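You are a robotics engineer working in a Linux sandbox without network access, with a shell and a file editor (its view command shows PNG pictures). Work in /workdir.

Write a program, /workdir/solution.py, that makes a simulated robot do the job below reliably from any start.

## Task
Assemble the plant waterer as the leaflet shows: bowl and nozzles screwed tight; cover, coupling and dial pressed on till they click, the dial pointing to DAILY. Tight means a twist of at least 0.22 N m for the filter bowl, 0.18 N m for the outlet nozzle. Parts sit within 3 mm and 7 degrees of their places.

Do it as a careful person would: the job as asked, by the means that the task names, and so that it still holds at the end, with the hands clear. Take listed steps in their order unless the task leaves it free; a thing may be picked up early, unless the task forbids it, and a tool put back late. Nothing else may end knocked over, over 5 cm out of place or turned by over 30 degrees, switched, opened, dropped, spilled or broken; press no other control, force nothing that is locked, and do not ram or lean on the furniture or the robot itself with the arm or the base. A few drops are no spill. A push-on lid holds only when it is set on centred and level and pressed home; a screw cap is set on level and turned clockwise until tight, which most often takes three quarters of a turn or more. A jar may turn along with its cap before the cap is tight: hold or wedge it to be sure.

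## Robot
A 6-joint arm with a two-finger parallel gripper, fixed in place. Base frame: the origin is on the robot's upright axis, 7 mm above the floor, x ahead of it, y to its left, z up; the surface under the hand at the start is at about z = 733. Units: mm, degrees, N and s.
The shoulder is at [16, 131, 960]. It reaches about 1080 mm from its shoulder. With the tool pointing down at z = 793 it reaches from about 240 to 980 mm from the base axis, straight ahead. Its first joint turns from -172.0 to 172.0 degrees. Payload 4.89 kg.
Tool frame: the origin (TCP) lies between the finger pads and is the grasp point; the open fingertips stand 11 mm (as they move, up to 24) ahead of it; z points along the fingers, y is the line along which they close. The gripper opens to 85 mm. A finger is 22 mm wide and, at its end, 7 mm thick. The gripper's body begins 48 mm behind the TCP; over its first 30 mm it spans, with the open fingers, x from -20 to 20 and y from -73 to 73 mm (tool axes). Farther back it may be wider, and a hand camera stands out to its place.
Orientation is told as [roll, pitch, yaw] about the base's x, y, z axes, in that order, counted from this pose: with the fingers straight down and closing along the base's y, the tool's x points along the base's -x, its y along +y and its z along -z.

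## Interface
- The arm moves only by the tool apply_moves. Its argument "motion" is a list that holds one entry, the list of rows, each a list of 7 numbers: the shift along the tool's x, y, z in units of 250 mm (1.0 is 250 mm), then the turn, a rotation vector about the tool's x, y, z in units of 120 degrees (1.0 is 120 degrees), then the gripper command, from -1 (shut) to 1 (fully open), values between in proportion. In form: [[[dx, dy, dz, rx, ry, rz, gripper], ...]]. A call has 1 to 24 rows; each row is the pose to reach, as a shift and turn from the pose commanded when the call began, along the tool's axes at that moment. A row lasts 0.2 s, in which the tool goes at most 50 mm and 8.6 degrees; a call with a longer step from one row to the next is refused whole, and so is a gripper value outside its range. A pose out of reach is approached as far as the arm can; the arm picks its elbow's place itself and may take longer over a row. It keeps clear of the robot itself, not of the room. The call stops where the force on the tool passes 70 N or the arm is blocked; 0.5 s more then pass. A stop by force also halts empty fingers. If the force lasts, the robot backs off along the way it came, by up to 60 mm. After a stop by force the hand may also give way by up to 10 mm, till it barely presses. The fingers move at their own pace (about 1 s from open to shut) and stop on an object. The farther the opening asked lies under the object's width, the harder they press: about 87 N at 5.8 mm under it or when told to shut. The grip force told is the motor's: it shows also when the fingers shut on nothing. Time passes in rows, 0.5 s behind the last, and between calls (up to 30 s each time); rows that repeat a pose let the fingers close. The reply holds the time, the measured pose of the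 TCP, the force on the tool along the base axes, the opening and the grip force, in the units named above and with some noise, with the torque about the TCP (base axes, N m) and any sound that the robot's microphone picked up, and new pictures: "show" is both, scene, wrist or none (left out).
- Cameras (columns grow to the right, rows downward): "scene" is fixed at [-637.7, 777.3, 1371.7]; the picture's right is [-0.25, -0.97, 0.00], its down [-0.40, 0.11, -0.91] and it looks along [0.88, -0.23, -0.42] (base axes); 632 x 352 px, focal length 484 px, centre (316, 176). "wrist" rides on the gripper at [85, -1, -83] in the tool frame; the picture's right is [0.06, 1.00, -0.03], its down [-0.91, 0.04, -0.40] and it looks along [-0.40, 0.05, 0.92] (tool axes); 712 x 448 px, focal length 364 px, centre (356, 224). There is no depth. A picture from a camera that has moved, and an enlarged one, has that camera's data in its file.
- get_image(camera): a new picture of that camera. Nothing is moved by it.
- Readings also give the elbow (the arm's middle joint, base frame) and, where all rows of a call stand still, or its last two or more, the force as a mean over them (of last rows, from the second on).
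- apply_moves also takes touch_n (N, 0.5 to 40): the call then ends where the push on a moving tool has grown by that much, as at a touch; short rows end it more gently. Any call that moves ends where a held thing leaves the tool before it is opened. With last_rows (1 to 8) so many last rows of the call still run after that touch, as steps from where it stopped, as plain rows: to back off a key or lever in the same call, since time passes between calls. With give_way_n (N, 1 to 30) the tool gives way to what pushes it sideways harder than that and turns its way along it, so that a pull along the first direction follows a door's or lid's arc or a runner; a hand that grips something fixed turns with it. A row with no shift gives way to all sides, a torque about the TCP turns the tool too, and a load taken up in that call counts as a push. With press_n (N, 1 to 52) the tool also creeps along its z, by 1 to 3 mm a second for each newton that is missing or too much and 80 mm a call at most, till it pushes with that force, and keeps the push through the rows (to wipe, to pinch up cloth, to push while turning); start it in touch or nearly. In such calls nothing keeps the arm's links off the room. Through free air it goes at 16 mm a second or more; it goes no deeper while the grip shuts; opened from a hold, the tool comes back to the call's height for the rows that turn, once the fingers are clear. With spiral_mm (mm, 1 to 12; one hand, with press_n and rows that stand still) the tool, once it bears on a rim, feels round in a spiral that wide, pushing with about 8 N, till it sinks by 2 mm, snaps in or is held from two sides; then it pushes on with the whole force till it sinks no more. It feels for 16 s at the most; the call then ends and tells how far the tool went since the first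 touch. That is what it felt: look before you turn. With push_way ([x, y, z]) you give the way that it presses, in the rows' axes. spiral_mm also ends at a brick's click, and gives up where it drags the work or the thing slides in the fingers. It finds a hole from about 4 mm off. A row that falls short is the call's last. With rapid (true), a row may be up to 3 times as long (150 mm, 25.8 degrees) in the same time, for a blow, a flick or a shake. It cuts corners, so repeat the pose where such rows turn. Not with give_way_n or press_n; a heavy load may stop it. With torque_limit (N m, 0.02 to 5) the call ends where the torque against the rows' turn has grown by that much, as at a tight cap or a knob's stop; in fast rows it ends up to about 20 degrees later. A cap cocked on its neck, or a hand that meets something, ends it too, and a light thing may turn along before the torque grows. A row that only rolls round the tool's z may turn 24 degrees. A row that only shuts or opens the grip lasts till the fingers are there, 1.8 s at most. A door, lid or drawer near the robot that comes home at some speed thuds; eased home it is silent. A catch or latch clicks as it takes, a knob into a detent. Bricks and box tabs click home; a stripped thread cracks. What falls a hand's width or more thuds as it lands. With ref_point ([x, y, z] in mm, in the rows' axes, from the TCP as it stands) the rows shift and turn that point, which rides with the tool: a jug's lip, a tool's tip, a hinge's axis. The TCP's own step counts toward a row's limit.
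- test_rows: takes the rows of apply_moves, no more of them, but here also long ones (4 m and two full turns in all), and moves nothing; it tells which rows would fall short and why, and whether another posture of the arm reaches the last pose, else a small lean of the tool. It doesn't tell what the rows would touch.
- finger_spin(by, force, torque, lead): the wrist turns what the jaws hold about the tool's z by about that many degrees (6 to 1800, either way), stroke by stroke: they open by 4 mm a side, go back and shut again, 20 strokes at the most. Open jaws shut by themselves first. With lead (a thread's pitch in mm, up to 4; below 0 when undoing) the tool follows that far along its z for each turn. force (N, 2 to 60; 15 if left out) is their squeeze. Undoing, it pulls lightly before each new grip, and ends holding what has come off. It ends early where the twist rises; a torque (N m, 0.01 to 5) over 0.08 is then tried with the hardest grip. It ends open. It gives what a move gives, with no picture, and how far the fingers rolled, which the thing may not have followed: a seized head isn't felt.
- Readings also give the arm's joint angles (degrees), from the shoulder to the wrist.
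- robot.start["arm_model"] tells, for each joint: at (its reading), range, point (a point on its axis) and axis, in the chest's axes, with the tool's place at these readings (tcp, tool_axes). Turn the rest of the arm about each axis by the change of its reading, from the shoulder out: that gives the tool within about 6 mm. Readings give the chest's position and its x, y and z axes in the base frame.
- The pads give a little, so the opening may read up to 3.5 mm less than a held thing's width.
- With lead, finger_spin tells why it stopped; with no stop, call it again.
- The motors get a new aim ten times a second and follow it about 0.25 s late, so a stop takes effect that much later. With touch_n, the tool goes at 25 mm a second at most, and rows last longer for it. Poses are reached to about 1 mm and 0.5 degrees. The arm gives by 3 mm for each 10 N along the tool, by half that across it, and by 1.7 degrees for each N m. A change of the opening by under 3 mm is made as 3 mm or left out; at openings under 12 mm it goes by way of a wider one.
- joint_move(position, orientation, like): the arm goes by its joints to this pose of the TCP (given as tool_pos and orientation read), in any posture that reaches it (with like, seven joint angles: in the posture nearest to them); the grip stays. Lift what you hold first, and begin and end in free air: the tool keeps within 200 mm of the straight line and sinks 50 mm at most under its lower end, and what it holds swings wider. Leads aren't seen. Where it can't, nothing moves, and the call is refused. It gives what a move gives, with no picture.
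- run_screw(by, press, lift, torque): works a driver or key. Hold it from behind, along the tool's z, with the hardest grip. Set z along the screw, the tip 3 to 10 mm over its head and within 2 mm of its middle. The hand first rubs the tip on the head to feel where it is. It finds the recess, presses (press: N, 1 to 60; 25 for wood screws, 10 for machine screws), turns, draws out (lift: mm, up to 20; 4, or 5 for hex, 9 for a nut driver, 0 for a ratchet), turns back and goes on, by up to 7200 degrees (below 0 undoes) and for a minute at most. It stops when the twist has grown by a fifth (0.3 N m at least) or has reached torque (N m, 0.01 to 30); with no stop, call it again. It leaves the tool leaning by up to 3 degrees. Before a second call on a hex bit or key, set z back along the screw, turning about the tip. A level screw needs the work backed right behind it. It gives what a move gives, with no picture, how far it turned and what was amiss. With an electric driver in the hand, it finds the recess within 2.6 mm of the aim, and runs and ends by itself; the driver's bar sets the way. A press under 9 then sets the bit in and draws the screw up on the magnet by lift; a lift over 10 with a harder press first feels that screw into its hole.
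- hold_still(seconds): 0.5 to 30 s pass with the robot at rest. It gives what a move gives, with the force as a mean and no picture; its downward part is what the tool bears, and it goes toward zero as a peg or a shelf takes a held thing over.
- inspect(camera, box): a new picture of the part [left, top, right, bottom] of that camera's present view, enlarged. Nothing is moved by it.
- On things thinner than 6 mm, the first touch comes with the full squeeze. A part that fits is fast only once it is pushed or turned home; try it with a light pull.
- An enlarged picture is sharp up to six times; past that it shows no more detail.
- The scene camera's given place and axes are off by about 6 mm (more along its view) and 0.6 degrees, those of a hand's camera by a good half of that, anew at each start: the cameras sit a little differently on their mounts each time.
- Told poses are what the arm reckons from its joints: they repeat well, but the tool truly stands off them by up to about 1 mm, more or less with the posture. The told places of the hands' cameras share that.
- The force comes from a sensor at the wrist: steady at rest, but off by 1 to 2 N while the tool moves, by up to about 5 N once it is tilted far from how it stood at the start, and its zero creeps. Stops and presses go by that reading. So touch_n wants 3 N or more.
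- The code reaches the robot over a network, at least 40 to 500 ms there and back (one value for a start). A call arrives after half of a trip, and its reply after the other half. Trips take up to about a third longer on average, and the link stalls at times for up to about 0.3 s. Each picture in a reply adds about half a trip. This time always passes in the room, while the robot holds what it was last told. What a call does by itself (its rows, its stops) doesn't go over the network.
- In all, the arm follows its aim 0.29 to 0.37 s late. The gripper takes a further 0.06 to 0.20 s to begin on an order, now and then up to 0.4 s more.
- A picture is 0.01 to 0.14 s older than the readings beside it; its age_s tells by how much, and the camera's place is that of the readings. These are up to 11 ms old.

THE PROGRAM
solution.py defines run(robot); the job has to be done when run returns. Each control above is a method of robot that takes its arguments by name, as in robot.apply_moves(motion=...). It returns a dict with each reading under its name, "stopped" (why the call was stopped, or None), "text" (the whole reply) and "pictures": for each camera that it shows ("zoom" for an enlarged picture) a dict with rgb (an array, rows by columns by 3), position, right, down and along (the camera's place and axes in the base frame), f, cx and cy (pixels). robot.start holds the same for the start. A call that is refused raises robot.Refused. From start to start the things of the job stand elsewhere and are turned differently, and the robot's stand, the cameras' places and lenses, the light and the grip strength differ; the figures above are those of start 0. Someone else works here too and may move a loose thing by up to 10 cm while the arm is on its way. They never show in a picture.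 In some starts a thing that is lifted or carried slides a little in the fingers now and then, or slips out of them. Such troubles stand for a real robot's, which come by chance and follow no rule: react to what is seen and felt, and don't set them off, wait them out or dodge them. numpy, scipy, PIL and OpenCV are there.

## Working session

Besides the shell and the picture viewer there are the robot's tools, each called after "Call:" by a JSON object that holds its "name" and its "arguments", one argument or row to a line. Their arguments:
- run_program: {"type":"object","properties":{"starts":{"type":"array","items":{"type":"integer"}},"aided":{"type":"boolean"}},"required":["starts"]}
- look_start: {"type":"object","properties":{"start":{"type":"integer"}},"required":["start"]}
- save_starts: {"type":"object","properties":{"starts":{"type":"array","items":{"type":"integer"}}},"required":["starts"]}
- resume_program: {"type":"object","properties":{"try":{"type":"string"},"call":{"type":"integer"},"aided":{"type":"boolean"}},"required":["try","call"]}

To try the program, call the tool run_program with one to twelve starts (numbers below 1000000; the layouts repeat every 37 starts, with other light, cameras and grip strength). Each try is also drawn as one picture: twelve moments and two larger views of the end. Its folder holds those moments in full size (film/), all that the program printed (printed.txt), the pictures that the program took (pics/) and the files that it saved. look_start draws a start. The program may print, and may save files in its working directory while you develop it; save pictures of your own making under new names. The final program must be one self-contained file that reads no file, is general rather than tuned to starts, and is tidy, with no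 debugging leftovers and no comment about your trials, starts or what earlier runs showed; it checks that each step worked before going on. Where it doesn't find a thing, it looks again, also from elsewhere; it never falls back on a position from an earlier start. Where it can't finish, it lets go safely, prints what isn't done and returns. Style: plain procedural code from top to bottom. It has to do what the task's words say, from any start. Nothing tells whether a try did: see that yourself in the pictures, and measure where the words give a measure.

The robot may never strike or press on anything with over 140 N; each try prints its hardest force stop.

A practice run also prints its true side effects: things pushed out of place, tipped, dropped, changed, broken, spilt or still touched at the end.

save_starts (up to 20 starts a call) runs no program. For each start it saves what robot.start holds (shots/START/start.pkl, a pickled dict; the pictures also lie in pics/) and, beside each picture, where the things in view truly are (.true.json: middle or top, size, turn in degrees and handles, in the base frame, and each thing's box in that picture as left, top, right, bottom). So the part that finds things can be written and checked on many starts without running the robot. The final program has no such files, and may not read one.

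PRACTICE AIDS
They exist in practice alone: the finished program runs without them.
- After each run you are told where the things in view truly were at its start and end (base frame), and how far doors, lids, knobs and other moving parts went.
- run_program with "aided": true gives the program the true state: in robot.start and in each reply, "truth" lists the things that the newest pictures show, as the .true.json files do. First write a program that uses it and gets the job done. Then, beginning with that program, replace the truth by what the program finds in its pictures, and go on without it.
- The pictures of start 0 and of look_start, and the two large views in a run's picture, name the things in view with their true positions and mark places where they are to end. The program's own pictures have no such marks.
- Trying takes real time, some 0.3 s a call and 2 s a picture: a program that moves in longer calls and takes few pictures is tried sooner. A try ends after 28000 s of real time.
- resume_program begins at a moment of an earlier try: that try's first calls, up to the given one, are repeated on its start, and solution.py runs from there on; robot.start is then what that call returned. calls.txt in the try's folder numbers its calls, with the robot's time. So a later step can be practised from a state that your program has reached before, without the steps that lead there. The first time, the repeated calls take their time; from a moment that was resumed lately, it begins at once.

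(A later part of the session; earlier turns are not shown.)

```bash
cd /workdir && cat src/e_parts.py src/f_find.py
```

```text
# ---------------------------------------------------------------- the parts

def round_kind(outline, grip, free, bores=(0, 0)):
    """A kind of round part, in a frame at its foot with z along its axis.

    outline: radius, height and the colour up to there, from foot to top. grip: the heights between which
    the pads hold it. free: the height that the fingers stay above when it is fitted. bores: the radii of
    the openings in its foot and top.
    """
    height = outline[-1][1]
    return SimpleNamespace(outline=np.array([point[:2] for point in outline], float), boxes=[], grip=grip, free=free,
                           colours=[point[2] for point in outline[1:]], height=height, through=min(bores),
                           radius=max(point[0] for point in outline),
                           holes=[(0, 0, z, radius) for radius, z in zip(bores, (0, height)) if radius])


def square_kind(boxes, colour, free=0, holes=()):
    """A kind of part that is made of boxes, each given by its ranges. holes: x, y, z and radius."""
    height = max(zs[1] for _, _, zs in boxes)
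    return SimpleNamespace(outline=np.zeros((0, 2)), boxes=boxes, grip=(0, height), free=free, colours=[colour],
                           height=height, radius=boxes[0][1][1], holes=holes)


DRIPPER_COLOURS = ("blue", "red", "yellow", "white")
KINDS = {
    "rack": square_kind([((-80, 80), (-55, 55), (0, 6)), ((-80, 80), (-55, 0), (6, 17.5)),
                         ((-80, 5), (15, 55), (6, 26)), ((40, 54), (5, 55), (6, 18.5)),
                         ((40, 54), (16, 44), (18.5, 24.5))], "wood",
                        holes=[(x, -30, 17.5, 5) for x in (-60, -20, 20, 60)] + [(x, 35, 26, 8) for x in (-60, -15)]),
    "seal": round_kind([(21, 0), (21, 4.3, "black"), (20.3, 5, "black")], (-4.5, 5), -12, (16.3, 16.7)),
    "screen": round_kind([(12.5, 0), *((12.5, z, "slate") for z in (5, 22.5, 27.5, 45, 50))], (0, 50), 20, (9.5, 9.5)),
    "bowl": round_kind([(21, 0), (21, 62, "blue"), (16, 68, "blue")], (0, 62), 36, (17, 0)),
    "battery": round_kind([(7, 0), (7, 33, "blue"), (7, 49, "yellow"), (2.7, 49, None), (2.7, 50.5, None)], (0, 49), 22),
    "cover": square_kind([((-30.5, 30.5), (-18.5, 18.5), (0, 37))], "white", 12),
    "nozzle": round_kind([(12.7, 0), (12.7, 22, "black"), (10, 25, "black"), (2.4, 25, None), (2.4, 31.5, "black"),
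                          (3.2, 31.5, None), (2, 38, "black")], (0, 22), 4, (9, 0)),
    "dial": round_kind([(14.9, 0), (14.9, 16, "orange"), (13.55, 18, "orange")], (0, 16), 3, (4.5, 0)),
    "coupling": round_kind([(14.7, 0), (14.7, 28, "orange"), (11, 32, "orange"), (12.5, 36, "grey"),
                            (11.5, 50, "grey")], (0, 28), 5, (8, 8)),
    **{colour + " dripper": round_kind([(4.4, 0), (4.4, 12, colour), (7.5, 12, None), (7.5, 20, colour),
                                        (6.5, 21, colour)], (12, 20), 13, (0, 1.1))
       for colour in DRIPPER_COLOURS}}
SQUASHED_SEAL = 15
RACK_PLACES = {"seal": [(47, 30, 18)], "battery": [(-60, 35, 6), (-15, 35, 6)]}


def make_part(name, pos, axes):
    """A part at a pose, with the solids that it fills."""
    kind = KINDS[name]
    solids = [block(pos, axes, *box, world.scale, kind.colours[0]) for box in kind.boxes]
    solids += [post(pos, axes, 0, (r0 + r1) / 2, (z0, z1), world.scale, colour)
               for (r0, z0), (r1, z1), colour in zip(kind.outline, kind.outline[1:], kind.colours) if z1 > z0]
    return SimpleNamespace(name=name, kind=kind, pos=pos, axes=axes, solids=solids,
                           centre=pos + axes[:, 2] * kind.height * world.scale / 2)


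def nudged(part, numbers, frame=np.eye(3)):
    """A part's pose after a shift and a turn about its centre, both along the axes of a frame."""
    spin = turn_by(frame @ numbers[3:])
    return part.centre + frame @ numbers[:3] + spin @ (part.pos - part.centre), spin @ part.axes


@cache
def sharp_edges(name):
    kind = KINDS[name]
    rims = [(0, 0, z, radius) for radius, z in kind.outline] + list(kind.holes)
    edges = [circle(np.array(rim[:3]), rim[3], int(10 + 1.6 * rim[3])) for rim in rims]
    for xs, ys, zs in kind.boxes:
        edges += [rectangle(xs, ys, z, 14) for z in zs]
        edges += [line((x, y, zs[0]), (x, y, zs[1]), int(zs[1] - zs[0]) // 4) for x in xs for y in ys]
    return np.vstack(edges)


def part_edges(name, eye):
    """The edges and flanks of a kind of part, and which are in sight from a place in its frame."""
    kind, edges, bearing = KINDS[name], [sharp_edges(name)], heading(eye)
    if kind.boxes:
        return edges[0], ~crossed([block(0, np.eye(3), *box) for box in kind.boxes], edges[0][:, :3], eye, -0.1)
    for (r0, z0), (r1, z1) in zip(kind.outline, kind.outline[1:]):
        if z1 > z0:
            at_eye = r0 + (r1 - r0) * (eye[2] - z0) / (z1 - z0)
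            spread = np.degrees(np.arccos(np.clip(at_eye / max(np.hypot(*eye[:2]), 1e-6), -1, 1)))
            for out in (level(bearing + spread), level(bearing - spread)):
                edges.append(line(r0 * out + z0 * UP, r1 * out + z1 * UP, int(2 + (z1 - z0) / 2)))
    edges = np.vstack(edges)
    ray = edges[:, None, :3] + unit(eye - edges[:, None, :3]) * np.geomspace(0.7, 60, 14)[:, None]
    radius, z = np.hypot(ray[..., 0], ray[..., 1]), ray[..., 2]
    inside = (radius > kind.through) & (radius < np.interp(z, kind.outline[:, 1], kind.outline[:, 0]) - 0.05)
    return edges, ~np.any(inside & (z > 0.05) & (z < kind.height - 0.05), axis=1)


def fit_part(part, views, doubt, reaches, others, frame=np.eye(3)):
    """The part, moved so that its outline lies on the edges in the views, and the share of it that does."""
    near = [solid for solid in others if distance_to(solid, part.centre) < 90]

    def outline(numbers, view):
        pos, axes = nudged(part, numbers, frame)
        eye = camera(view)[0]
        edges, seen = part_edges(part.name, axes.T @ (eye - pos) / world.scale)
        edges = moved_edges(edges, pos, axes, world.scale)
        seen &= ~crossed(near, edges[:, :3], eye, -0.5) & ~crossed(view.fingers, edges[:, :3], eye, 0.7)
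        return *edge_pixels(view, edges), seen, view.focal / max((part.centre - eye) @ view.told_axes[:, 2], 50)

    numbers, share = fit_edges(outline, np.zeros(6), doubt, views, reaches)
    return make_part(part.name, *nudged(part, numbers, frame)), share


# ---------------------------------------------------------------- finding the parts

def silhouette(view, solid, grow=0.0):
    return cv2.convexHull(project(view, corners(solid, grow)).astype(np.float32))[:, 0]


def paint(canvas, outline, value):
    cv2.fillConvexPoly(canvas, np.round(8 * np.clip(outline, -3e4, 3e4)).astype(np.int32), value, shift=3)


def covered(view, solids, grow=0.0):
    """Which pixels show one of these solids."""
    canvas = np.zeros(view.image.shape[:2], np.uint8)
    for solid in solids:
        if (solid.centre - view.told_eye) @ view.told_axes[:, 2] > 0:
            paint(canvas, silhouette(view, solid, grow), 1)
    return canvas > 0


def against_table(view):
    """The logarithm of each pixel's colour over that of the bare table near it."""
    tones = np.log(cv2.GaussianBlur(view.image, (0, 0), 0.7) + 10)
    rows, columns = np.indices(tones.shape[:2])
    spots = (on_level(view, np.stack([columns, rows], axis=-1), world.table) - world.origin) @ world.axes
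    bare = np.all((spots[..., :2] > TABLE[0]) & (spots[..., :2] < TABLE[1] - (0, 260)), axis=-1)
    bare &= ~covered(view, view.fingers + world.body, 5)
    if bare.mean() > 0.15:
        world.table_tone = np.median(tones[bare], axis=0)
    tones = tones - world.table_tone
    bare = (np.ptp(tones, axis=2) < 0.16) & (np.abs(tones[..., 1] + 0.05) < 0.35) & ~covered(view, view.fingers, 1)
    weight = bare.astype(np.float32)
    return tones - cv2.blur(tones * weight[..., None], (91, 91)) / (cv2.blur(weight, (91, 91))[..., None] + 0.02)


def ramp(x, low, high):
    return np.clip((x - low) / (high - low), 0, 1).astype(np.float32)


def colour_maps(view):
    """For each colour, how well each pixel has it, from 0 to 1."""
    if not hasattr(view, "maps"):
        tones = against_table(view)
        red, green, blue = np.moveaxis(tones, 2, 0)
        tint = red - (green + blue) / 2 + 0.866j * (green - blue)
        strength, hue, light = np.abs(tint), np.angle(tint, deg=True), tones.max(axis=2)
        view.maps = {name: ramp(np.abs(wrapped(hue - middle)), spread + 12, spread) * ramp(strength, weak, strong)
                     for name, middle, spread, weak, strong in (
                         ("blue", -147, 22, 0.2, 0.55), ("slate", -140, 25, 0.04, 0.13), ("red", 3, 19, 0.35, 0.9),
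                         ("orange", 29, 14, 0.4, 1.1), ("yellow", 54, 10, 0.3, 0.7), ("wood", 36, 18, 0.15, 0.35))}
        view.maps["black"] = ramp(light, -0.45, -0.9) * ramp(strength, 0.45, 0.25)
        view.maps["white"] = ramp(light, 0.05, 0.45) * ramp(strength, 0.35, 0.2)
        view.maps["grey"] = ramp(strength, 0.4, 0.2) * ramp(np.abs(light) + 2 * strength, 0, 0.3) - view.maps["black"]
    return view.maps


def in_sight(view, part, others):
    eye = camera(view)[0]
    size = max(part.kind.radius, part.kind.height / 2)
    depth = (part.centre - eye) @ view.told_axes[:, 2]
    return (depth > 80 and in_picture(view, project(view, part.centre), 0.7 * size * view.focal / depth)
            and not crossed(view.fingers, part.centre[None], eye, 60 * size / depth)[0]
            and not crossed(others, part.centre[None] + 4 * UP, eye, -1)[0])


def likeness(view, part, others, shifts):
    """How well a part's colours fill its outline in a view, and not its surroundings, for each shift of it."""
    eye = camera(view)[0]
    depth = (part.centre - eye) @ view.told_axes[:, 2]
    shapes = [(silhouette(view, solid), solid.colour)
              for solid in sorted(part.solids, key=lambda solid: -distance_to(solid, eye))
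              if not crossed(others, solid.centre[None] + 4 * UP, eye, -1)[0]]
    for *spot, radius in part.kind.holes:
        middle = part.pos + world.scale * part.axes @ spot
        if (eye - middle) @ part.axes[:, 2] * (1 if spot[2] else -1) > 0:
            rim = circle(middle, radius * world.scale, 12, part.axes)[:, :3]
            shapes.append((project(view, rim), "gap" if part.name == "seal" else "black"))
    if part.name == "dial" and (eye - part.centre) @ part.axes[:, 2] > 0:
        arrow = circle(2 * part.centre - part.pos, 4.5, 12, part.axes)[:, :3]
        shapes.append((project(view, arrow), "white"))
    if not shapes:
        return np.zeros(len(shifts))
    band = int(np.clip(4 * view.focal / depth, 3, 8))
    points = np.vstack([outline for outline, _ in shapes])
    corner = np.floor(points.min(axis=0)) - band - 2
    canvas = np.zeros((points.max(axis=0) - corner + band + 4).astype(int)[::-1], np.uint8)
    names = ["gap"] + [colour for _, colour in shapes]
    for outline, colour in shapes:
        paint(canvas, outline - corner, names.index(colour))
    around = cv2.distanceTransform((canvas == 0).astype(np.uint8), cv2.DIST_L2, 3)
    around = (around > 0) & (around < band + 0.5)
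    moves = project(view, part.centre + shifts) - project(view, part.centre)
    pad = int(np.abs(moves).max()) + 1
    size = np.array(canvas.shape[::-1]) + 2 * pad
    areas = {colour: canvas == names.index(colour) for colour in set(names) - {"gap", None}}
    total, match = sum(area.sum() for area in areas.values()) + 1, np.zeros((2 * pad + 1, 2 * pad + 1), np.float32)
    for colour, area in areas.items():
        pattern = (area - around * area.sum() / around.sum()) / total
        patch = cv2.getRectSubPix(colour_maps(view)[colour], size, corner - pad + (size - 1) / 2)
        match += cv2.matchTemplate(patch, pattern.astype(np.float32), cv2.TM_CCORR)
    return sample(match, (moves + pad)[None])[0]


def grain_map(view):
    """The direction of the edges at each pixel, as a vector at twice their angle that is short where they are weak."""
    if not hasattr(view, "grain"):
        tones = cv2.GaussianBlur(np.log(view.image + 25), (0, 0), 0.7)
        dy, dx = np.gradient(tones, axis=(0, 1))
        xx, yy, xy = (cv2.GaussianBlur(np.sum(product, axis=2), (0, 0), 0.6) for product in (dx * dx, dy * dy, dx * dy))
        view.grain = np.dstack([xx - yy, 2 * xy]) / (xx + yy + cv2.blur(xx + yy, (9, 9)) + 0.002)[..., None]
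    return view.grain


def sharpness(view, part, others, shifts):
    """How well a part's edges lie on edges in a view, for each shift of it."""
    eye = camera(view)[0]
    edges, seen = part_edges(part.name, part.axes.T @ (eye - part.pos) / world.scale)
    edges = moved_edges(edges[seen], part.pos, part.axes, world.scale)
    edges = edges[~crossed(others, edges[:, :3], eye, -0.5)]
    if not len(edges):
        return np.zeros(len(shifts))
    pixels, normals = edge_pixels(view, edges)
    nx, ny = normals.T
    moves = project(view, part.centre + shifts) - project(view, part.centre)
    grain = sample(grain_map(view), moves[:, None] + pixels)
    return np.sum(grain * np.column_stack([nx * nx - ny * ny, 2 * nx * ny]), axis=(1, 2)) / (len(edges) + 5)


def best_shift(part, views, others, reach):
    """The part, shifted by up to reach to where it matches the views best, and that match.

    Over a long reach the colours alone count, over a short one the edges too.
    """
    steps = np.linspace(-reach, reach, 15)
    shifts = ball_grid(steps, steps, (0,))[:, :3]
    views = [view for view in views if in_sight(view, part, others)]
    match = sum((likeness(view, part, others, shifts) for view in views), np.zeros(len(shifts)))
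    if reach < 10:
        match = match / 2 + sum(sharpness(view, part, others, shifts) for view in views)
    return make_part(part.name, part.pos + shifts[match.argmax()], part.axes), match.max() / (len(views) + 0.15)


def best_of(tries, count):
    return sorted(tries, key=lambda one: -one[1])[:count]


def lowest_point(part):
    return min(solid.centre[2] - solid.half[2] * abs(solid.axes[2, 2])
               - np.linalg.norm(solid.half[:2] * solid.axes[2, :2], 1 + solid.is_round) for solid in part.solids)


def resting(name, spot, axes):
    """A part with its centre over a spot and its lowest point at the spot's height."""
    part = make_part(name, np.zeros(3), axes)
    return make_part(name, spot - at_height(part.centre, lowest_point(part)), axes)


def ways_to_rest(name):
    on_side, over = turn((0, 1, 0), 90), turn((0, 1, 0), 180)
    if name == "rack":
        return [turn(UP, yaw) for yaw in range(0, 360, 10)]
    if name == "cover":
        return [turn(UP, yaw) @ axes for yaw in range(0, 180, 15) for axes in (np.eye(3), on_side)]
    if name == "seal":
        return [np.eye(3)] + [turn(level(yaw), tilt) for yaw in range(0, 360, 30) for tilt in (18, 38)]
    return [np.eye(3)] + [over] * (name not in ("nozzle", "screen")) + [turn(UP, yaw) @ on_side for yaw in range(0, 360, 20)]


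def table_grid(step):
    xs, ys = np.meshgrid(*(np.arange(low, high, step) for low, high in (TABLE + [(10, 0), (-20, -40)]).T))
    return world.origin + np.stack([xs, ys, 0 * xs], axis=-1) @ world.axes.T


def top_under(points, solids, grow=0.0):
    """The height of the highest of these solids under each point, or the table's."""
    top = np.full(points.shape[:-1], world.table)
    for solid in solids:
        over = distance_to(solid, points * (1, 1, 0) + solid.centre * UP) < grow
        top[over] = np.maximum(top[over], corners(solid)[:, 2].max())
    return top


def likely_spots(name, views, grid):
    """The spots of a grid over which the views agree best on a patch of a part's colour and size, best first."""
    kind = KINDS[name]
    points = grid + UP * min(kind.height / 2 + 6, 22, kind.height)
    size = max(kind.radius, kind.radius / 2 + kind.height / 4) * world.scale
    total, seen = np.zeros(grid.shape[:2], np.float32), np.full(grid.shape[:2], 0.5, np.float32)
    for view in views:
        colours = sum(colour_maps(view)[colour] for colour in set(kind.colours) - {None, "grey"})
        width = 2 * size * view.focal / (view.told_eye[2] - world.table)
        patches = cv2.blur(colours, (int(width) | 1,) * 2) - 1.3 * cv2.blur(colours, (int(2.2 * width) | 1,) * 2)
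        pixels = project(view, points)
        free = in_picture(view, pixels) * sample(1 - covered(view, view.fingers, 1).astype(np.float32), pixels)
        total += free * sample(np.maximum(patches, 0), pixels)
        seen += free
    total = cv2.blur(total / seen, (3, 3))
    for _ in range(25):
        spot = grid[np.unravel_index(total.argmax(), total.shape)]
        total[np.linalg.norm((grid - spot)[..., :2], axis=-1) < size + 8] = 0
        yield spot


def match_near(name, spot, views, ground, parts):
    """The pose near a spot in which a kind of part matches the views best, and that match."""
    near = [solid for solid in ground + solids_of(parts) if distance_to(solid, spot) < 70]
    levels = {world.table}
    if name != "rack":
        levels |= {float(top_under(spot[None], [solid], 12)[0]) for solid in ground if solid.colour}
    tries = [best_shift(resting(name, at_height(spot, z), axes), views, near, 14 + KINDS[name].radius / 3)
             for z in sorted(levels) for axes in ways_to_rest(name)]
    guesses = [part for part, match in best_of(tries, 18) if match > 0.05]
    guesses += [part for part in world.loose if part.name == name and np.linalg.norm((part.centre - spot)[:2]) < 1]
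    tries = [best_shift(part, views, near, 6) for part in guesses]
    if not tries:
        return None, 0.0
    tries = [best_shift(make_part(name, *nudged(part, np.array([0, 0, 0, 0, 0, yaw]))), views, near, 3)
             for part, _ in best_of(tries, 2) for yaw in (-10, -5, 0, 5, 10)]
    return best_of([(part, match * (not overlaps(part, parts))) for part, match in tries], 1)[0]


def overlaps(part, others):
    return any(min(distance_to(solid, a.centre) for solid in b.solids) < 0.6 * min(a.kind.radius, 13)
               for other in others if {part.name, other.name} != {"seal", "screen"}
               for a, b in ((part, other), (other, part)))


def recognise(names, views):
    """The rack and as many of the named parts as the views show. Large things are looked for first."""
    grid, ground, racks, parts = table_grid(4), world.body, [], []
    for name in sorted({"rack", *names}, key=lambda name: (-KINDS[name].radius * KINDS[name].height ** 0.8, name)):
        wanted, found = max(1, names.count(name)), []
        spots = [rack.pos + world.scale * rack.axes @ spot for rack in racks for spot in RACK_PLACES.get(name, ())]
        spots += [part.centre for part in world.loose if part.name == name]
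        for spot in chain(spots, likely_spots(name, views, grid)):
            part, match = match_near(name, spot, views, ground, parts + world.fitted)
            if part: part.match=match #DEV
            enough = 0.52 if top_under(spot[None], world.scenery)[0] > world.table else 0.36
            if match > enough and not overlaps(part, [other for other, better in found if better > match]):
                found = [one for one in found if not overlaps(part, one[:1])] + [(part, match)]
            if sum(match > 0.56 for _, match in found) >= wanted:
                break
        found = [part for part, _ in best_of(found, wanted)]
        if name == "rack":
            racks = [fit_part(rack, views, (4, 4, 0.1, 0.1, 0.1, 3), (6, 4, 2), ground)[0] for rack in found]
            ground = ground + solids_of(racks)
            grid[..., 2] = top_under(grid, [solid for solid in ground if solid.colour])
        else:
            parts += found
    return racks + parts


def find_scenery(views):
    """Blocks for the walls and for what stands before the back one, from the first mark that no part explains."""
    grid = table_grid(5)
    known, rough = world.body + solids_of(world.loose + world.fitted), np.full(grid.shape[:2], 9.0)
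    for view in views:
        contrast = cv2.morphologyEx(cv2.GaussianBlur(np.log(view.image + 10), (0, 0), 1.2), cv2.MORPH_GRADIENT,
                                    np.ones((9, 9))).max(axis=2)
        contrast[covered(view, view.fingers, 3) | covered(view, known, 8)] = 9
        pixels = project(view, grid)
        rough = np.where(in_picture(view, pixels), np.minimum(rough, sample(contrast, pixels)), rough)
    xs, ys = np.moveaxis((grid - world.origin) @ world.axes, 2, 0)[:2]
    marks = (rough > 0.24) & (ys > 150) & (top_under(grid, known, 26) == world.table)
    marks &= (rough < 8) | (top_under(grid, known, 70) == world.table)
    _, labels, stats, _ = cv2.connectedComponentsWithStats(marks.astype(np.uint8))
    fronts = np.where(marks & (stats[labels, 4] > 30), ys, TABLE[1, 1] - 40).min(axis=0)
    fronts = grey_opening(fronts, 9) // 10 * 10
    cuts = [0, *np.flatnonzero(np.diff(fronts)) + 1, len(fronts)]
    boxes = [((xs[0, a] - 5, xs[0, b - 1] + 5), (fronts[a] + back, TABLE[1, 1]), (0, height))
             for a, b in zip(cuts, cuts[1:]) for back, height in ((0, 150), (65, 310))]
    boxes += [((TABLE[1, 0] - 35, 900), (-900, 900), (0, 400)), ((-900, 900), (TABLE[1, 1] - 20, 900), (0, 1500))]
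    return [block(world.origin, world.axes, *box) for box in boxes]


def survey():
    """Looks the whole table over, each time from other places, and finds the parts that are not fitted yet."""
    facing, views = heading(world.axes[:, 1]), []
    offset = 45 * level(137 * world.surveys) * (world.surveys > 0)
    world.surveys += 1
    move(within_reach(at_height(arm.pos, max(arm.pos[2], world.table + 200)), arm.rot))
    set_opening(85)
    columns = (-390, -170, 60, 290, 500)
    for x, y in [(x, -130) for x in columns[::-1]] + [(x, 190) for x in columns]:
        point = world.origin + world.axes @ (x, y, 0) + offset
        rays = [slanted(facing, 18)] + [slanted(heading(point - arm.root), slant) for slant in (25, 32, 40)]
        poses = [pose for pose in (viewpoint(point, ray, 410, facing) for ray in rays) if joints_for(*pose) is not None]
        if poses:
            travel(*poses[0])
            views.append(take_view())
    world.loose = recognise([step.name for step in world.steps], views)
    world.scenery = find_scenery(views)
```

```bash
cd /workdir && cat src/g_examine.py src/h_grasp.py src/i_handle.py
```

```text
# ---------------------------------------------------------------- a close look at one part

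def two_viewpoints(part):
    """Two free tool poses from which the camera sees a part from near by, along well separated rays."""
    solids, outward, options = obstacles(), heading(part.centre - arm.root), []
    near = [solid for solid in obstacles(but=part) if 0 < distance_to(solid, part.centre) < 150]
    skin = np.vstack([corners(solid, -1) for solid in part.solids])
    for slant, yaw in product((19, 27, 36, 46, 56), range(0, 360, 30)):
        ray = slanted(outward + yaw, slant)
        hidden = np.mean(crossed(near, skin, part.centre - 200 * ray, -1))
        for distance, roll in product((200, 260), (yaw, 0, 90, -90)):
            pose = viewpoint(part.centre, ray, distance, outward + roll)
            if min(room_at(*pose, arm.width, solids)) > 18 and pose[0][2] > world.table + 70:
                lean = angle_between(pose[1][:, 2], -UP)
                options.append((lean + slant + 60 * hidden + distance / 4 + abs(wrapped(roll)) / 20, ray, pose))
                break
    pairs = [(a[0] + b[0], a[2], b[2]) for a, b in combinations(options, 2) if angle_between(a[1], b[1]) > 37]
    if not pairs:
        raise Setback(f"the {part.name} can't be seen from near by")
    return sorted(min(pairs, key=lambda pair: pair[0])[1:], key=lambda pose: -np.trace(pose[1].T @ arm.rot))


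def close_view(part):
    return take_view(part.centre, 35 + np.hypot(2 * part.kind.radius, part.kind.height) + 20 * len(part.kind.boxes))


def with_arrow(part, views):
    """The part; if it is the dial, with its x along its white arrow."""
    if part.name != "dial":
        return part
    steps = np.linspace(-12, 12, 97)
    spots = ball_grid(steps, steps, (0,))[:, :3]
    spots = spots[np.linalg.norm(spots, axis=1) < 12]
    arrow = np.zeros(3)
    for view in views:
        pixels = project(view, 2 * part.centre - part.pos + world.scale * spots @ part.axes.T)
        red, _, blue = np.log(sample(view.image, pixels[None])[0] + 10).T
        orange, white = np.percentile(blue - red, (60, 95))
        weights = ramp((blue - red - orange) / (white - orange + 1e-6), 0.45, 0.65) + 1e-9
        long_way = np.linalg.eigh(np.cov(spots.T, aweights=weights))[1][:, -1]
        arrow += long_way * np.sign(weights @ spots @ long_way)
    return make_part("dial", part.pos, part.axes @ turn(UP, heading(arrow)))


def levelled(part):
    """The part, turned about its centre till it stands or lies level."""
    upward = max((*part.axes.T, *-part.axes.T), key=lambda axis: axis[2])
    if not part.kind.boxes and abs(part.axes[2, 2]) < 0.71:
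        upward = unit(UP - part.axes[2, 2] * part.axes[:, 2])
    return make_part(part.name, *nudged(part, np.array([0, 0, 0, *turn_vector(swing(upward, UP))])))


def measured(part, views):
    """A part's exact pose and the share of its outline that is seen. It is level unless the views tell otherwise."""
    others = obstacles(but=part)
    tilted = fit_part(part, views, (3, 3, 2, 8, 8, 8), (3, 2, 1.2, 0.7), others)
    flat = best_of([fit_part(levelled(guess), views, (3, 3, 2, 0.01, 0.01, 8), (2, 1.2, 0.8, 0.5), others)
                    for guess in (tilted[0], part)], 1)[0]
    tilt = np.linalg.norm(turn_vector(levelled(tilted[0]).axes @ tilted[0].axes.T))
    part, share = tilted if tilt > 2.5 and tilted[1] > flat[1] + 0.05 else flat
    return with_arrow(part, views), share


def replace_loose(old, new=None):
    world.loose = [part for part in world.loose if part is not old] + [new] * (new is not None)
    return new


def examine(part):
    """Measures a loose part from near by and checks that its neighbours are where they were."""
    wide, close = [], []
    for pose in two_viewpoints(part):
        travel(*pose)
        wide.append(take_view())
        close.append(close_view(part))
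    others = [other for other in world.loose if other is not part]
    for other in others:
        around = [solid for solid in obstacles(but=other) if distance_to(solid, other.centre) < 90]
        if np.linalg.norm(other.centre - part.centre) < 150 and all(in_sight(view, other, around) for view in wide):
            m=best_shift(other, wide, around, 4)[1] #DEV
            if m<.45: log('  neighbour',other.name,round(m,2)) #DEV
            if best_shift(other, wide, around, 4)[1] < 0.2:
                raise Setback(f"the {other.name} is not where it was")
    ground = world.body + solids_of(other for other in others if other.name == "rack")
    found, match = match_near(part.name, part.centre, wide, ground,
                              [other for other in others + world.fitted if other.name != "rack"])
    if match < 0.33:
        raise Setback(f"the {part.name} is not where it was")
    exact, share = measured(replace_loose(part, found), close)
    log('examine',part.name,f'm{match:.2f} sh{share:.2f}',exact.centre-part.centre,'z',round(min(corners(s)[:,2].min() for s in exact.solids)-world.table,1),'tilt',round(angle_between(exact.axes[:,2],UP))) #DEV
    if share < 0.35:
        raise Setback(f"the {part.name} could not be measured")
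    return replace_loose(found, exact)


# ---------------------------------------------------------------- choosing a grasp

@cache
def grasps_of(name):
    """Ways to hold a kind of part, with the fingers closing along its y: tool poses in its frame.

    lean is the angle between the hand and the part's top, hold the length along which the pads touch it.
    """
    kind, grasps = KINDS[name], []
    low, high = np.array(kind.grip) * world.scale
    spine = np.linspace(low, high, 120)[:, None] * UP
    across = [(0, SQUASHED_SEAL if name == "seal" else kind.radius)] + [(90, xs[1]) for xs, _, _ in kind.boxes]
    for (yaw, half), lean, flip in product(across, (*range(0, 61, 10), 45, 75, 90, 105, 120, 135, 150, 165, 180), (0, 180)):
        width = 2 * half * world.scale
        rot = turn(UP, yaw) @ turn((0, 1, 0), lean) @ FINGERS_DOWN @ turn(UP, flip)
        if lean % 180:
            tips = [z * UP + depth * rot[:, 2] for z in np.linspace(low - 2, high + 2, 5 + int(high - low) // 7)
                    for depth in (-3, -1, 1, 3, 5, 8, 13)]
        else:
            tips = np.linspace(low, high, 13 + int(high - low) // 2)[:, None] * UP
        for tip in tips:
            x, _, z = ((spine - tip) @ rot).T
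            touching = (np.abs(x) < 11) & (z < 0) & (z > -33)
            hold = min(np.mean(touching) * (high - low), 3.5 * np.max(-z * touching), 24)
            ends = tip[2] + np.array([11, -11]) * rot[2, 0]
            deepest = np.min((np.array([0, kind.height * world.scale]) - tip[2]) * rot[2, 2])
            if hold > min(5, 0.55 * (high - low), 0.6 * high) and deepest > -52:
                grasps.append(SimpleNamespace(pos=tip - tip_length(width) * rot[:, 2], rot=rot, width=width,
                                              lean=lean, hold=hold, lowest=ends.min(), highest=ends.max()))
    return grasps


def tool_pose(pos, axes, grasp):
    return pos + axes @ grasp.pos, axes @ grasp.rot


def way_out(rot):
    """The steepest direction along which the pads slide off a part."""
    return unit(UP - rot[2, 1] * rot[:, 1])


def tightness(pose, width, solids, play):
    """The cost of how near a tool pose comes to things; infinite where it touches or is out of reach."""
    pos, rot = pose
    over_table = np.min(hand_shape(round(width), play)[0][:, :3] @ rot[2]) + pos[2] - world.table
    if over_table < 1 or rot[2, 2] > -0.35 or abs(rot[2, 1]) > 0.6 or joints_for(pos + 45 * way_out(rot), rot) is None:
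        return np.inf
    fingers, rest = room_at(pos, rot, width, solids, play=play)
    if fingers < 0.7 or rest < 4:
        return np.inf
    return 10 / min(fingers, 1.5 * over_table, 4) + 60 / min(rest, 15) - 6.5


def turned_places(name, pos, axes, square_step=180):
    """The poses that a part can as well have as this one."""
    step = square_step if KINDS[name].boxes else 15
    return [(pos, axes @ turn(UP, yaw)) for yaw in sorted(range(-180, 180, step), key=abs)]


def best_grasp(part, grasps, places, limit=40.0):
    """The grasp that holds a part best with the most room, both where it is and at one of the places.

    Gives the grasp and that place, or None.
    """
    solids, over_table = obstacles(but=part), lowest_point(part) - world.table
    stands_at = part.pos - UP * over_table * (over_table < 2.5)
    steps = (0, 180) if part.kind.boxes else heading(part.axes[2]) + np.arange(0, 360, 10)
    give = round((part.kind.radius - SQUASHED_SEAL) * world.scale) if part.name == "seal" else 0
    options = []
    for grasp, yaw in product(grasps, steps):
        spin = turn(UP, yaw)
        rot = part.axes @ spin @ grasp.rot
        if rot[2, 2] < -0.35:
            cost = 45 / grasp.hold + 3 * abs(rot[2, 1]) + 4 * (1 + rot[2, 2]) + 0.2 * rot[:, 0] @ unit(part.pos)
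            options.append((cost + give * grasp.lean / 60, grasp, spin))
    best, at_places = None, {}
    for cost, grasp, spin in sorted(options, key=lambda option: option[0]):
        if cost > limit:
            break
        turned = SimpleNamespace(pos=spin @ grasp.pos, rot=spin @ grasp.rot, width=grasp.width)
        pose = tool_pose(stands_at, part.axes, turned)
        narrow = tightness(pose, grasp.width, solids, give + 2)
        if cost + narrow > limit:
            continue
        here, turned.play = min((narrow + 2, give + 2), (tightness(pose, grasp.width, solids, give + 4), give + 4))
        alike = len(places) > 4
        key = (id(grasp), alike or id(spin))
        if key not in at_places:
            at_places[key] = (np.inf, 0)
            for index, place in enumerate(places):
                there = tightness(tool_pose(*place, grasp if alike else turned), grasp.width, solids, 4)
                at_places[key] = min(at_places[key], (there, index))
                if there < 0.01:
                    break
        there, index = at_places[key]
        if cost + here + there < limit:
            limit = cost + here + there - 0.01
            best = turned, (places[index][0], places[index][1] @ (spin.T if alike else np.eye(3)))
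            turned.info=f'lean{grasp.lean} hold{grasp.hold:.0f} low{grasp.lowest:.1f} play{turned.play} c{cost:.1f}+{here:.1f}+{there:.1f} roll{np.degrees(pose[1][2,1]):.0f}' #DEV
    return best


# ---------------------------------------------------------------- taking and setting down

def settle(pos, rot, point, way=UP):
    """Brings a point that rides with the tool to where it is at a tool pose, but for its place along a direction.

    The joints stick on small corrections, so each one is made by stepping away and back.
    """
    aside = 2.5 * (way + level(heading(pos - arm.root) + 90))
    for near_enough, gain in ((0.35, 1.0), (0.45, 0.7), (0.55, 0.6), (0.7, 0.6)):
        off = pos + rot @ point - arm.pos - arm.rot @ point
        off -= way * (way @ off)
        if np.linalg.norm(off) < near_enough:
            break
        send([(arm.pos + gain * off + share * aside, arm.rot) for share in (1, 1, 0.5, 0, 0)])
    off = pos + rot @ point - arm.pos - arm.rot @ point; world.settled=f's{np.linalg.norm(off-way*(way@off)):.1f}' #DEV


def feel_by(shift, force=4.0, step=1.2):
    """Moves slowly and tells whether something was touched on the way."""
    return bool(move(arm.pos + shift, step=step, touch_n=force)["stopped"])


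def press_down(force, **options):
    return send([(arm.pos, arm.rot)] * 8, press_n=force, push_way=(-arm.rot[2]).tolist(), **options)


def clicked(reply):
    return "snap" in reply["text"].partition("heard:")[2].partition("\n")[0]


def holding():
    """Whether the fingers have something between them. The seal is too soft to be felt by their force."""
    if arm.load and arm.load.name == "seal":
        return arm.load_width < np.inf
    return arm.load is not None and arm.grip > 6 and arm.width > 2.5


def held_part():
    return make_part(arm.load.name, arm.pos + arm.rot @ arm.load.pos, arm.rot @ arm.load.axes)


def take_as_load(part):
    arm.load = make_part(part.name, arm.rot.T @ (part.pos - arm.pos), arm.rot.T @ part.axes)


def pose_for(place):
    """The tool pose at which the held part is at a place."""
    rot = place[1] @ arm.load.axes.T
    return place[0] - rot @ arm.load.pos, rot


def grip(width):
    """Closes firmly on a rigid part and tells whether the fingers have met it."""
    set_opening(width - 6)
    if 6 < arm.grip < 45:
        set_opening(0)
    return arm.grip > 6 and abs(arm.width - width) < 3


def grip_seal(width):
    """Squashes the seal till it pushes back and tells whether it does."""
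    for narrower in (2, 6, 10, 15):
        set_opening(width - narrower)
        if arm.grip > 2.8:
            return True
    return False


def pick(part, grasp):
    pos, rot = tool_pose(part.pos, part.axes, grasp)
    out = way_out(rot)
    set_opening(grasp.width + 2 * grasp.play)
    travel(pos + 45 * out, rot)
    seen, share = fit_part(part, [close_view(part)], (3, 3, 0.01, 0.01, 0.01, 3), (3, 2, 1, 0.6), obstacles(but=part))
    log('pick',grasp.info,'pre',seen.centre-part.centre,f'sh{share:.2f}') #DEV
    if share < 0.3 or np.linalg.norm(seen.centre - part.centre) > 2.5:
        raise Setback(f"the {part.name} is not where it was")
    settle(pos, rot, UP * tip_length(grasp.width), out)
    depth = out @ (arm.pos - pos)
    if part.name == "seal":
        depth = max(depth, arm.pos[2] + arm.rot[2, 2] * tip_length(arm.width) - part.pos[2] + 2)
    if feel_by(-depth * out, step=2.5):
        log('  touched',arm.pos-pos) #DEV
        if (arm.pos - pos) @ out > 2:
            move(pos + 45 * out, step=10)
            raise Setback(f"the fingers met something on their way to the {part.name}")
        move(arm.pos + out)
    err=arm.rot.T@(arm.pos-pos) #DEV
    arm.load = make_part(part.name, arm.rot.T @ (part.pos - arm.pos) * (1, 0, 1), grasp.rot.T)
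    arm.release = grasp.width + 2 * max(grasp.play, 4)
    gripped = grip_seal(grasp.width) if part.name == "seal" else grip(grasp.width)
    log('  grip',f'w{arm.width-grasp.width:.1f} f{arm.grip:.0f}','err',err,'F',arm.force,world.settled) #DEV
    arm.load_width = arm.width
    if not gripped:
        let_go()
        raise Setback(f"the fingers have missed the {part.name}")
    taken_at = arm.pos
    if move(arm.pos + 45 * out, step=8)["stopped"] or not holding():
        log('  lift',arm.pos-taken_at,arm.force,arm.width-grasp.width,arm.grip); take_view(held_part().centre,120) #DEV
        if holding():
            feel_by(taken_at - arm.pos)
        let_go()
        raise Setback(f"the {part.name} did not come along")
    replace_loose(part)


def check_load():
    """Looks how the held part sits in the fingers, and allows for it if it has slid."""
    if not holding() or abs(arm.width - arm.load_width) > 3:
        raise Setback(f"the {arm.load.name} has slipped out of the fingers")
    part, others = held_part(), obstacles()
    views = [close_view(part)]

    def fit_from(x, z, tilt):
        guess = make_part(part.name, *nudged(part, np.array([x, 0, z, 0, tilt, 0]), arm.rot))
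        return fit_part(guess, views, (3, 0.5, 3, 0.5, 8, 1), (3, 2, 1, 0.6, 0.4), others, arm.rot)

    if part.name != "seal":
        seen, share = fit_from(0, 0, 0)
        first=share #DEV
        if share < 0.65:
            other, better = best_of([fit_from(*at) for at in product((-5, 0, 5), range(-8, 21, 4), (-12, 0, 12))], 1)[0]
            if better > share + 0.12:
                seen, share = other, better
        shift, ray = seen.centre - part.centre, unit(part.centre - camera(views[0])[0])
        slid = np.linalg.norm(shift - 0.65 * ray * (ray @ shift)) > 1.1
        tipped = angle_between(seen.axes[:, 2], part.axes[:, 2]) > 3
        log('  load',arm.rot.T@shift,arm.rot.T@turn_vector(seen.axes@part.axes.T),f'sh{first:.2f}/{share:.2f} f{arm.grip:.0f}','SLID'*int(slid),'TIPPED'*int(tipped)) #DEV
        if share > 0.55 and (slid or tipped):
            part = seen
    take_as_load(with_arrow(part, views))


def let_go():
    set_opening(max(arm.release, arm.width + 3.5))
    arm.load = None
    move(arm.pos + 45 * way_out(arm.rot), step=8)


def set_down(place):
    """Sets the held part on the table and gives it back as a loose one."""
    pos, rot = pose_for(place)
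    travel(pos + 30 * UP, rot)
    check_load()
    pos, rot = pose_for(place)
    if not move(pos + 5 * UP, rot, step=3, touch_n=4)["stopped"]:
        feel_by(-10 * UP, 3.5, 0.8)
    log('  down',arm.pos-pos) #DEV
    part = held_part()
    let_go()
    return replace_loose(None, part)


def free_spot(part):
    """The nearest spot before the body that has plenty of room around it."""
    solids = obstacles(but=part)
    spots = np.array([world.origin + world.axes @ (x, y, 5) for x in range(-250, 420, 30) for y in range(-250, -130, 25)])
    room = np.min([distance_to(solid, spots) for solid in solids], axis=0)
    cramped = np.maximum(600 - np.linalg.norm((spots - arm.root)[:, :2], axis=1), 0)
    cost = 0.1 * np.linalg.norm(spots - part.centre, axis=1) - np.minimum(room, 110) + 0.3 * cramped
    return at_height(spots[cost.argmin()], world.table)


def empty_hand():
    """Puts down what the fingers still hold: on a free spot or, failing that, on what is under it."""
    if holding():
        part = levelled(held_part())
        spot = free_spot(part)
        places = [resting(part.name, spot, turn(UP, yaw) @ part.axes) for yaw in range(0, 360, 30)]
        try:
            set_down(min(((place.pos, place.axes) for place in places),
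                         key=lambda place: tightness(pose_for(place), arm.width, obstacles(), 4)))
        except Setback:
            if holding():
                feel_by(at_height(arm.pos, world.table) - arm.pos, step=3)
                let_go()
    arm.load = None
```

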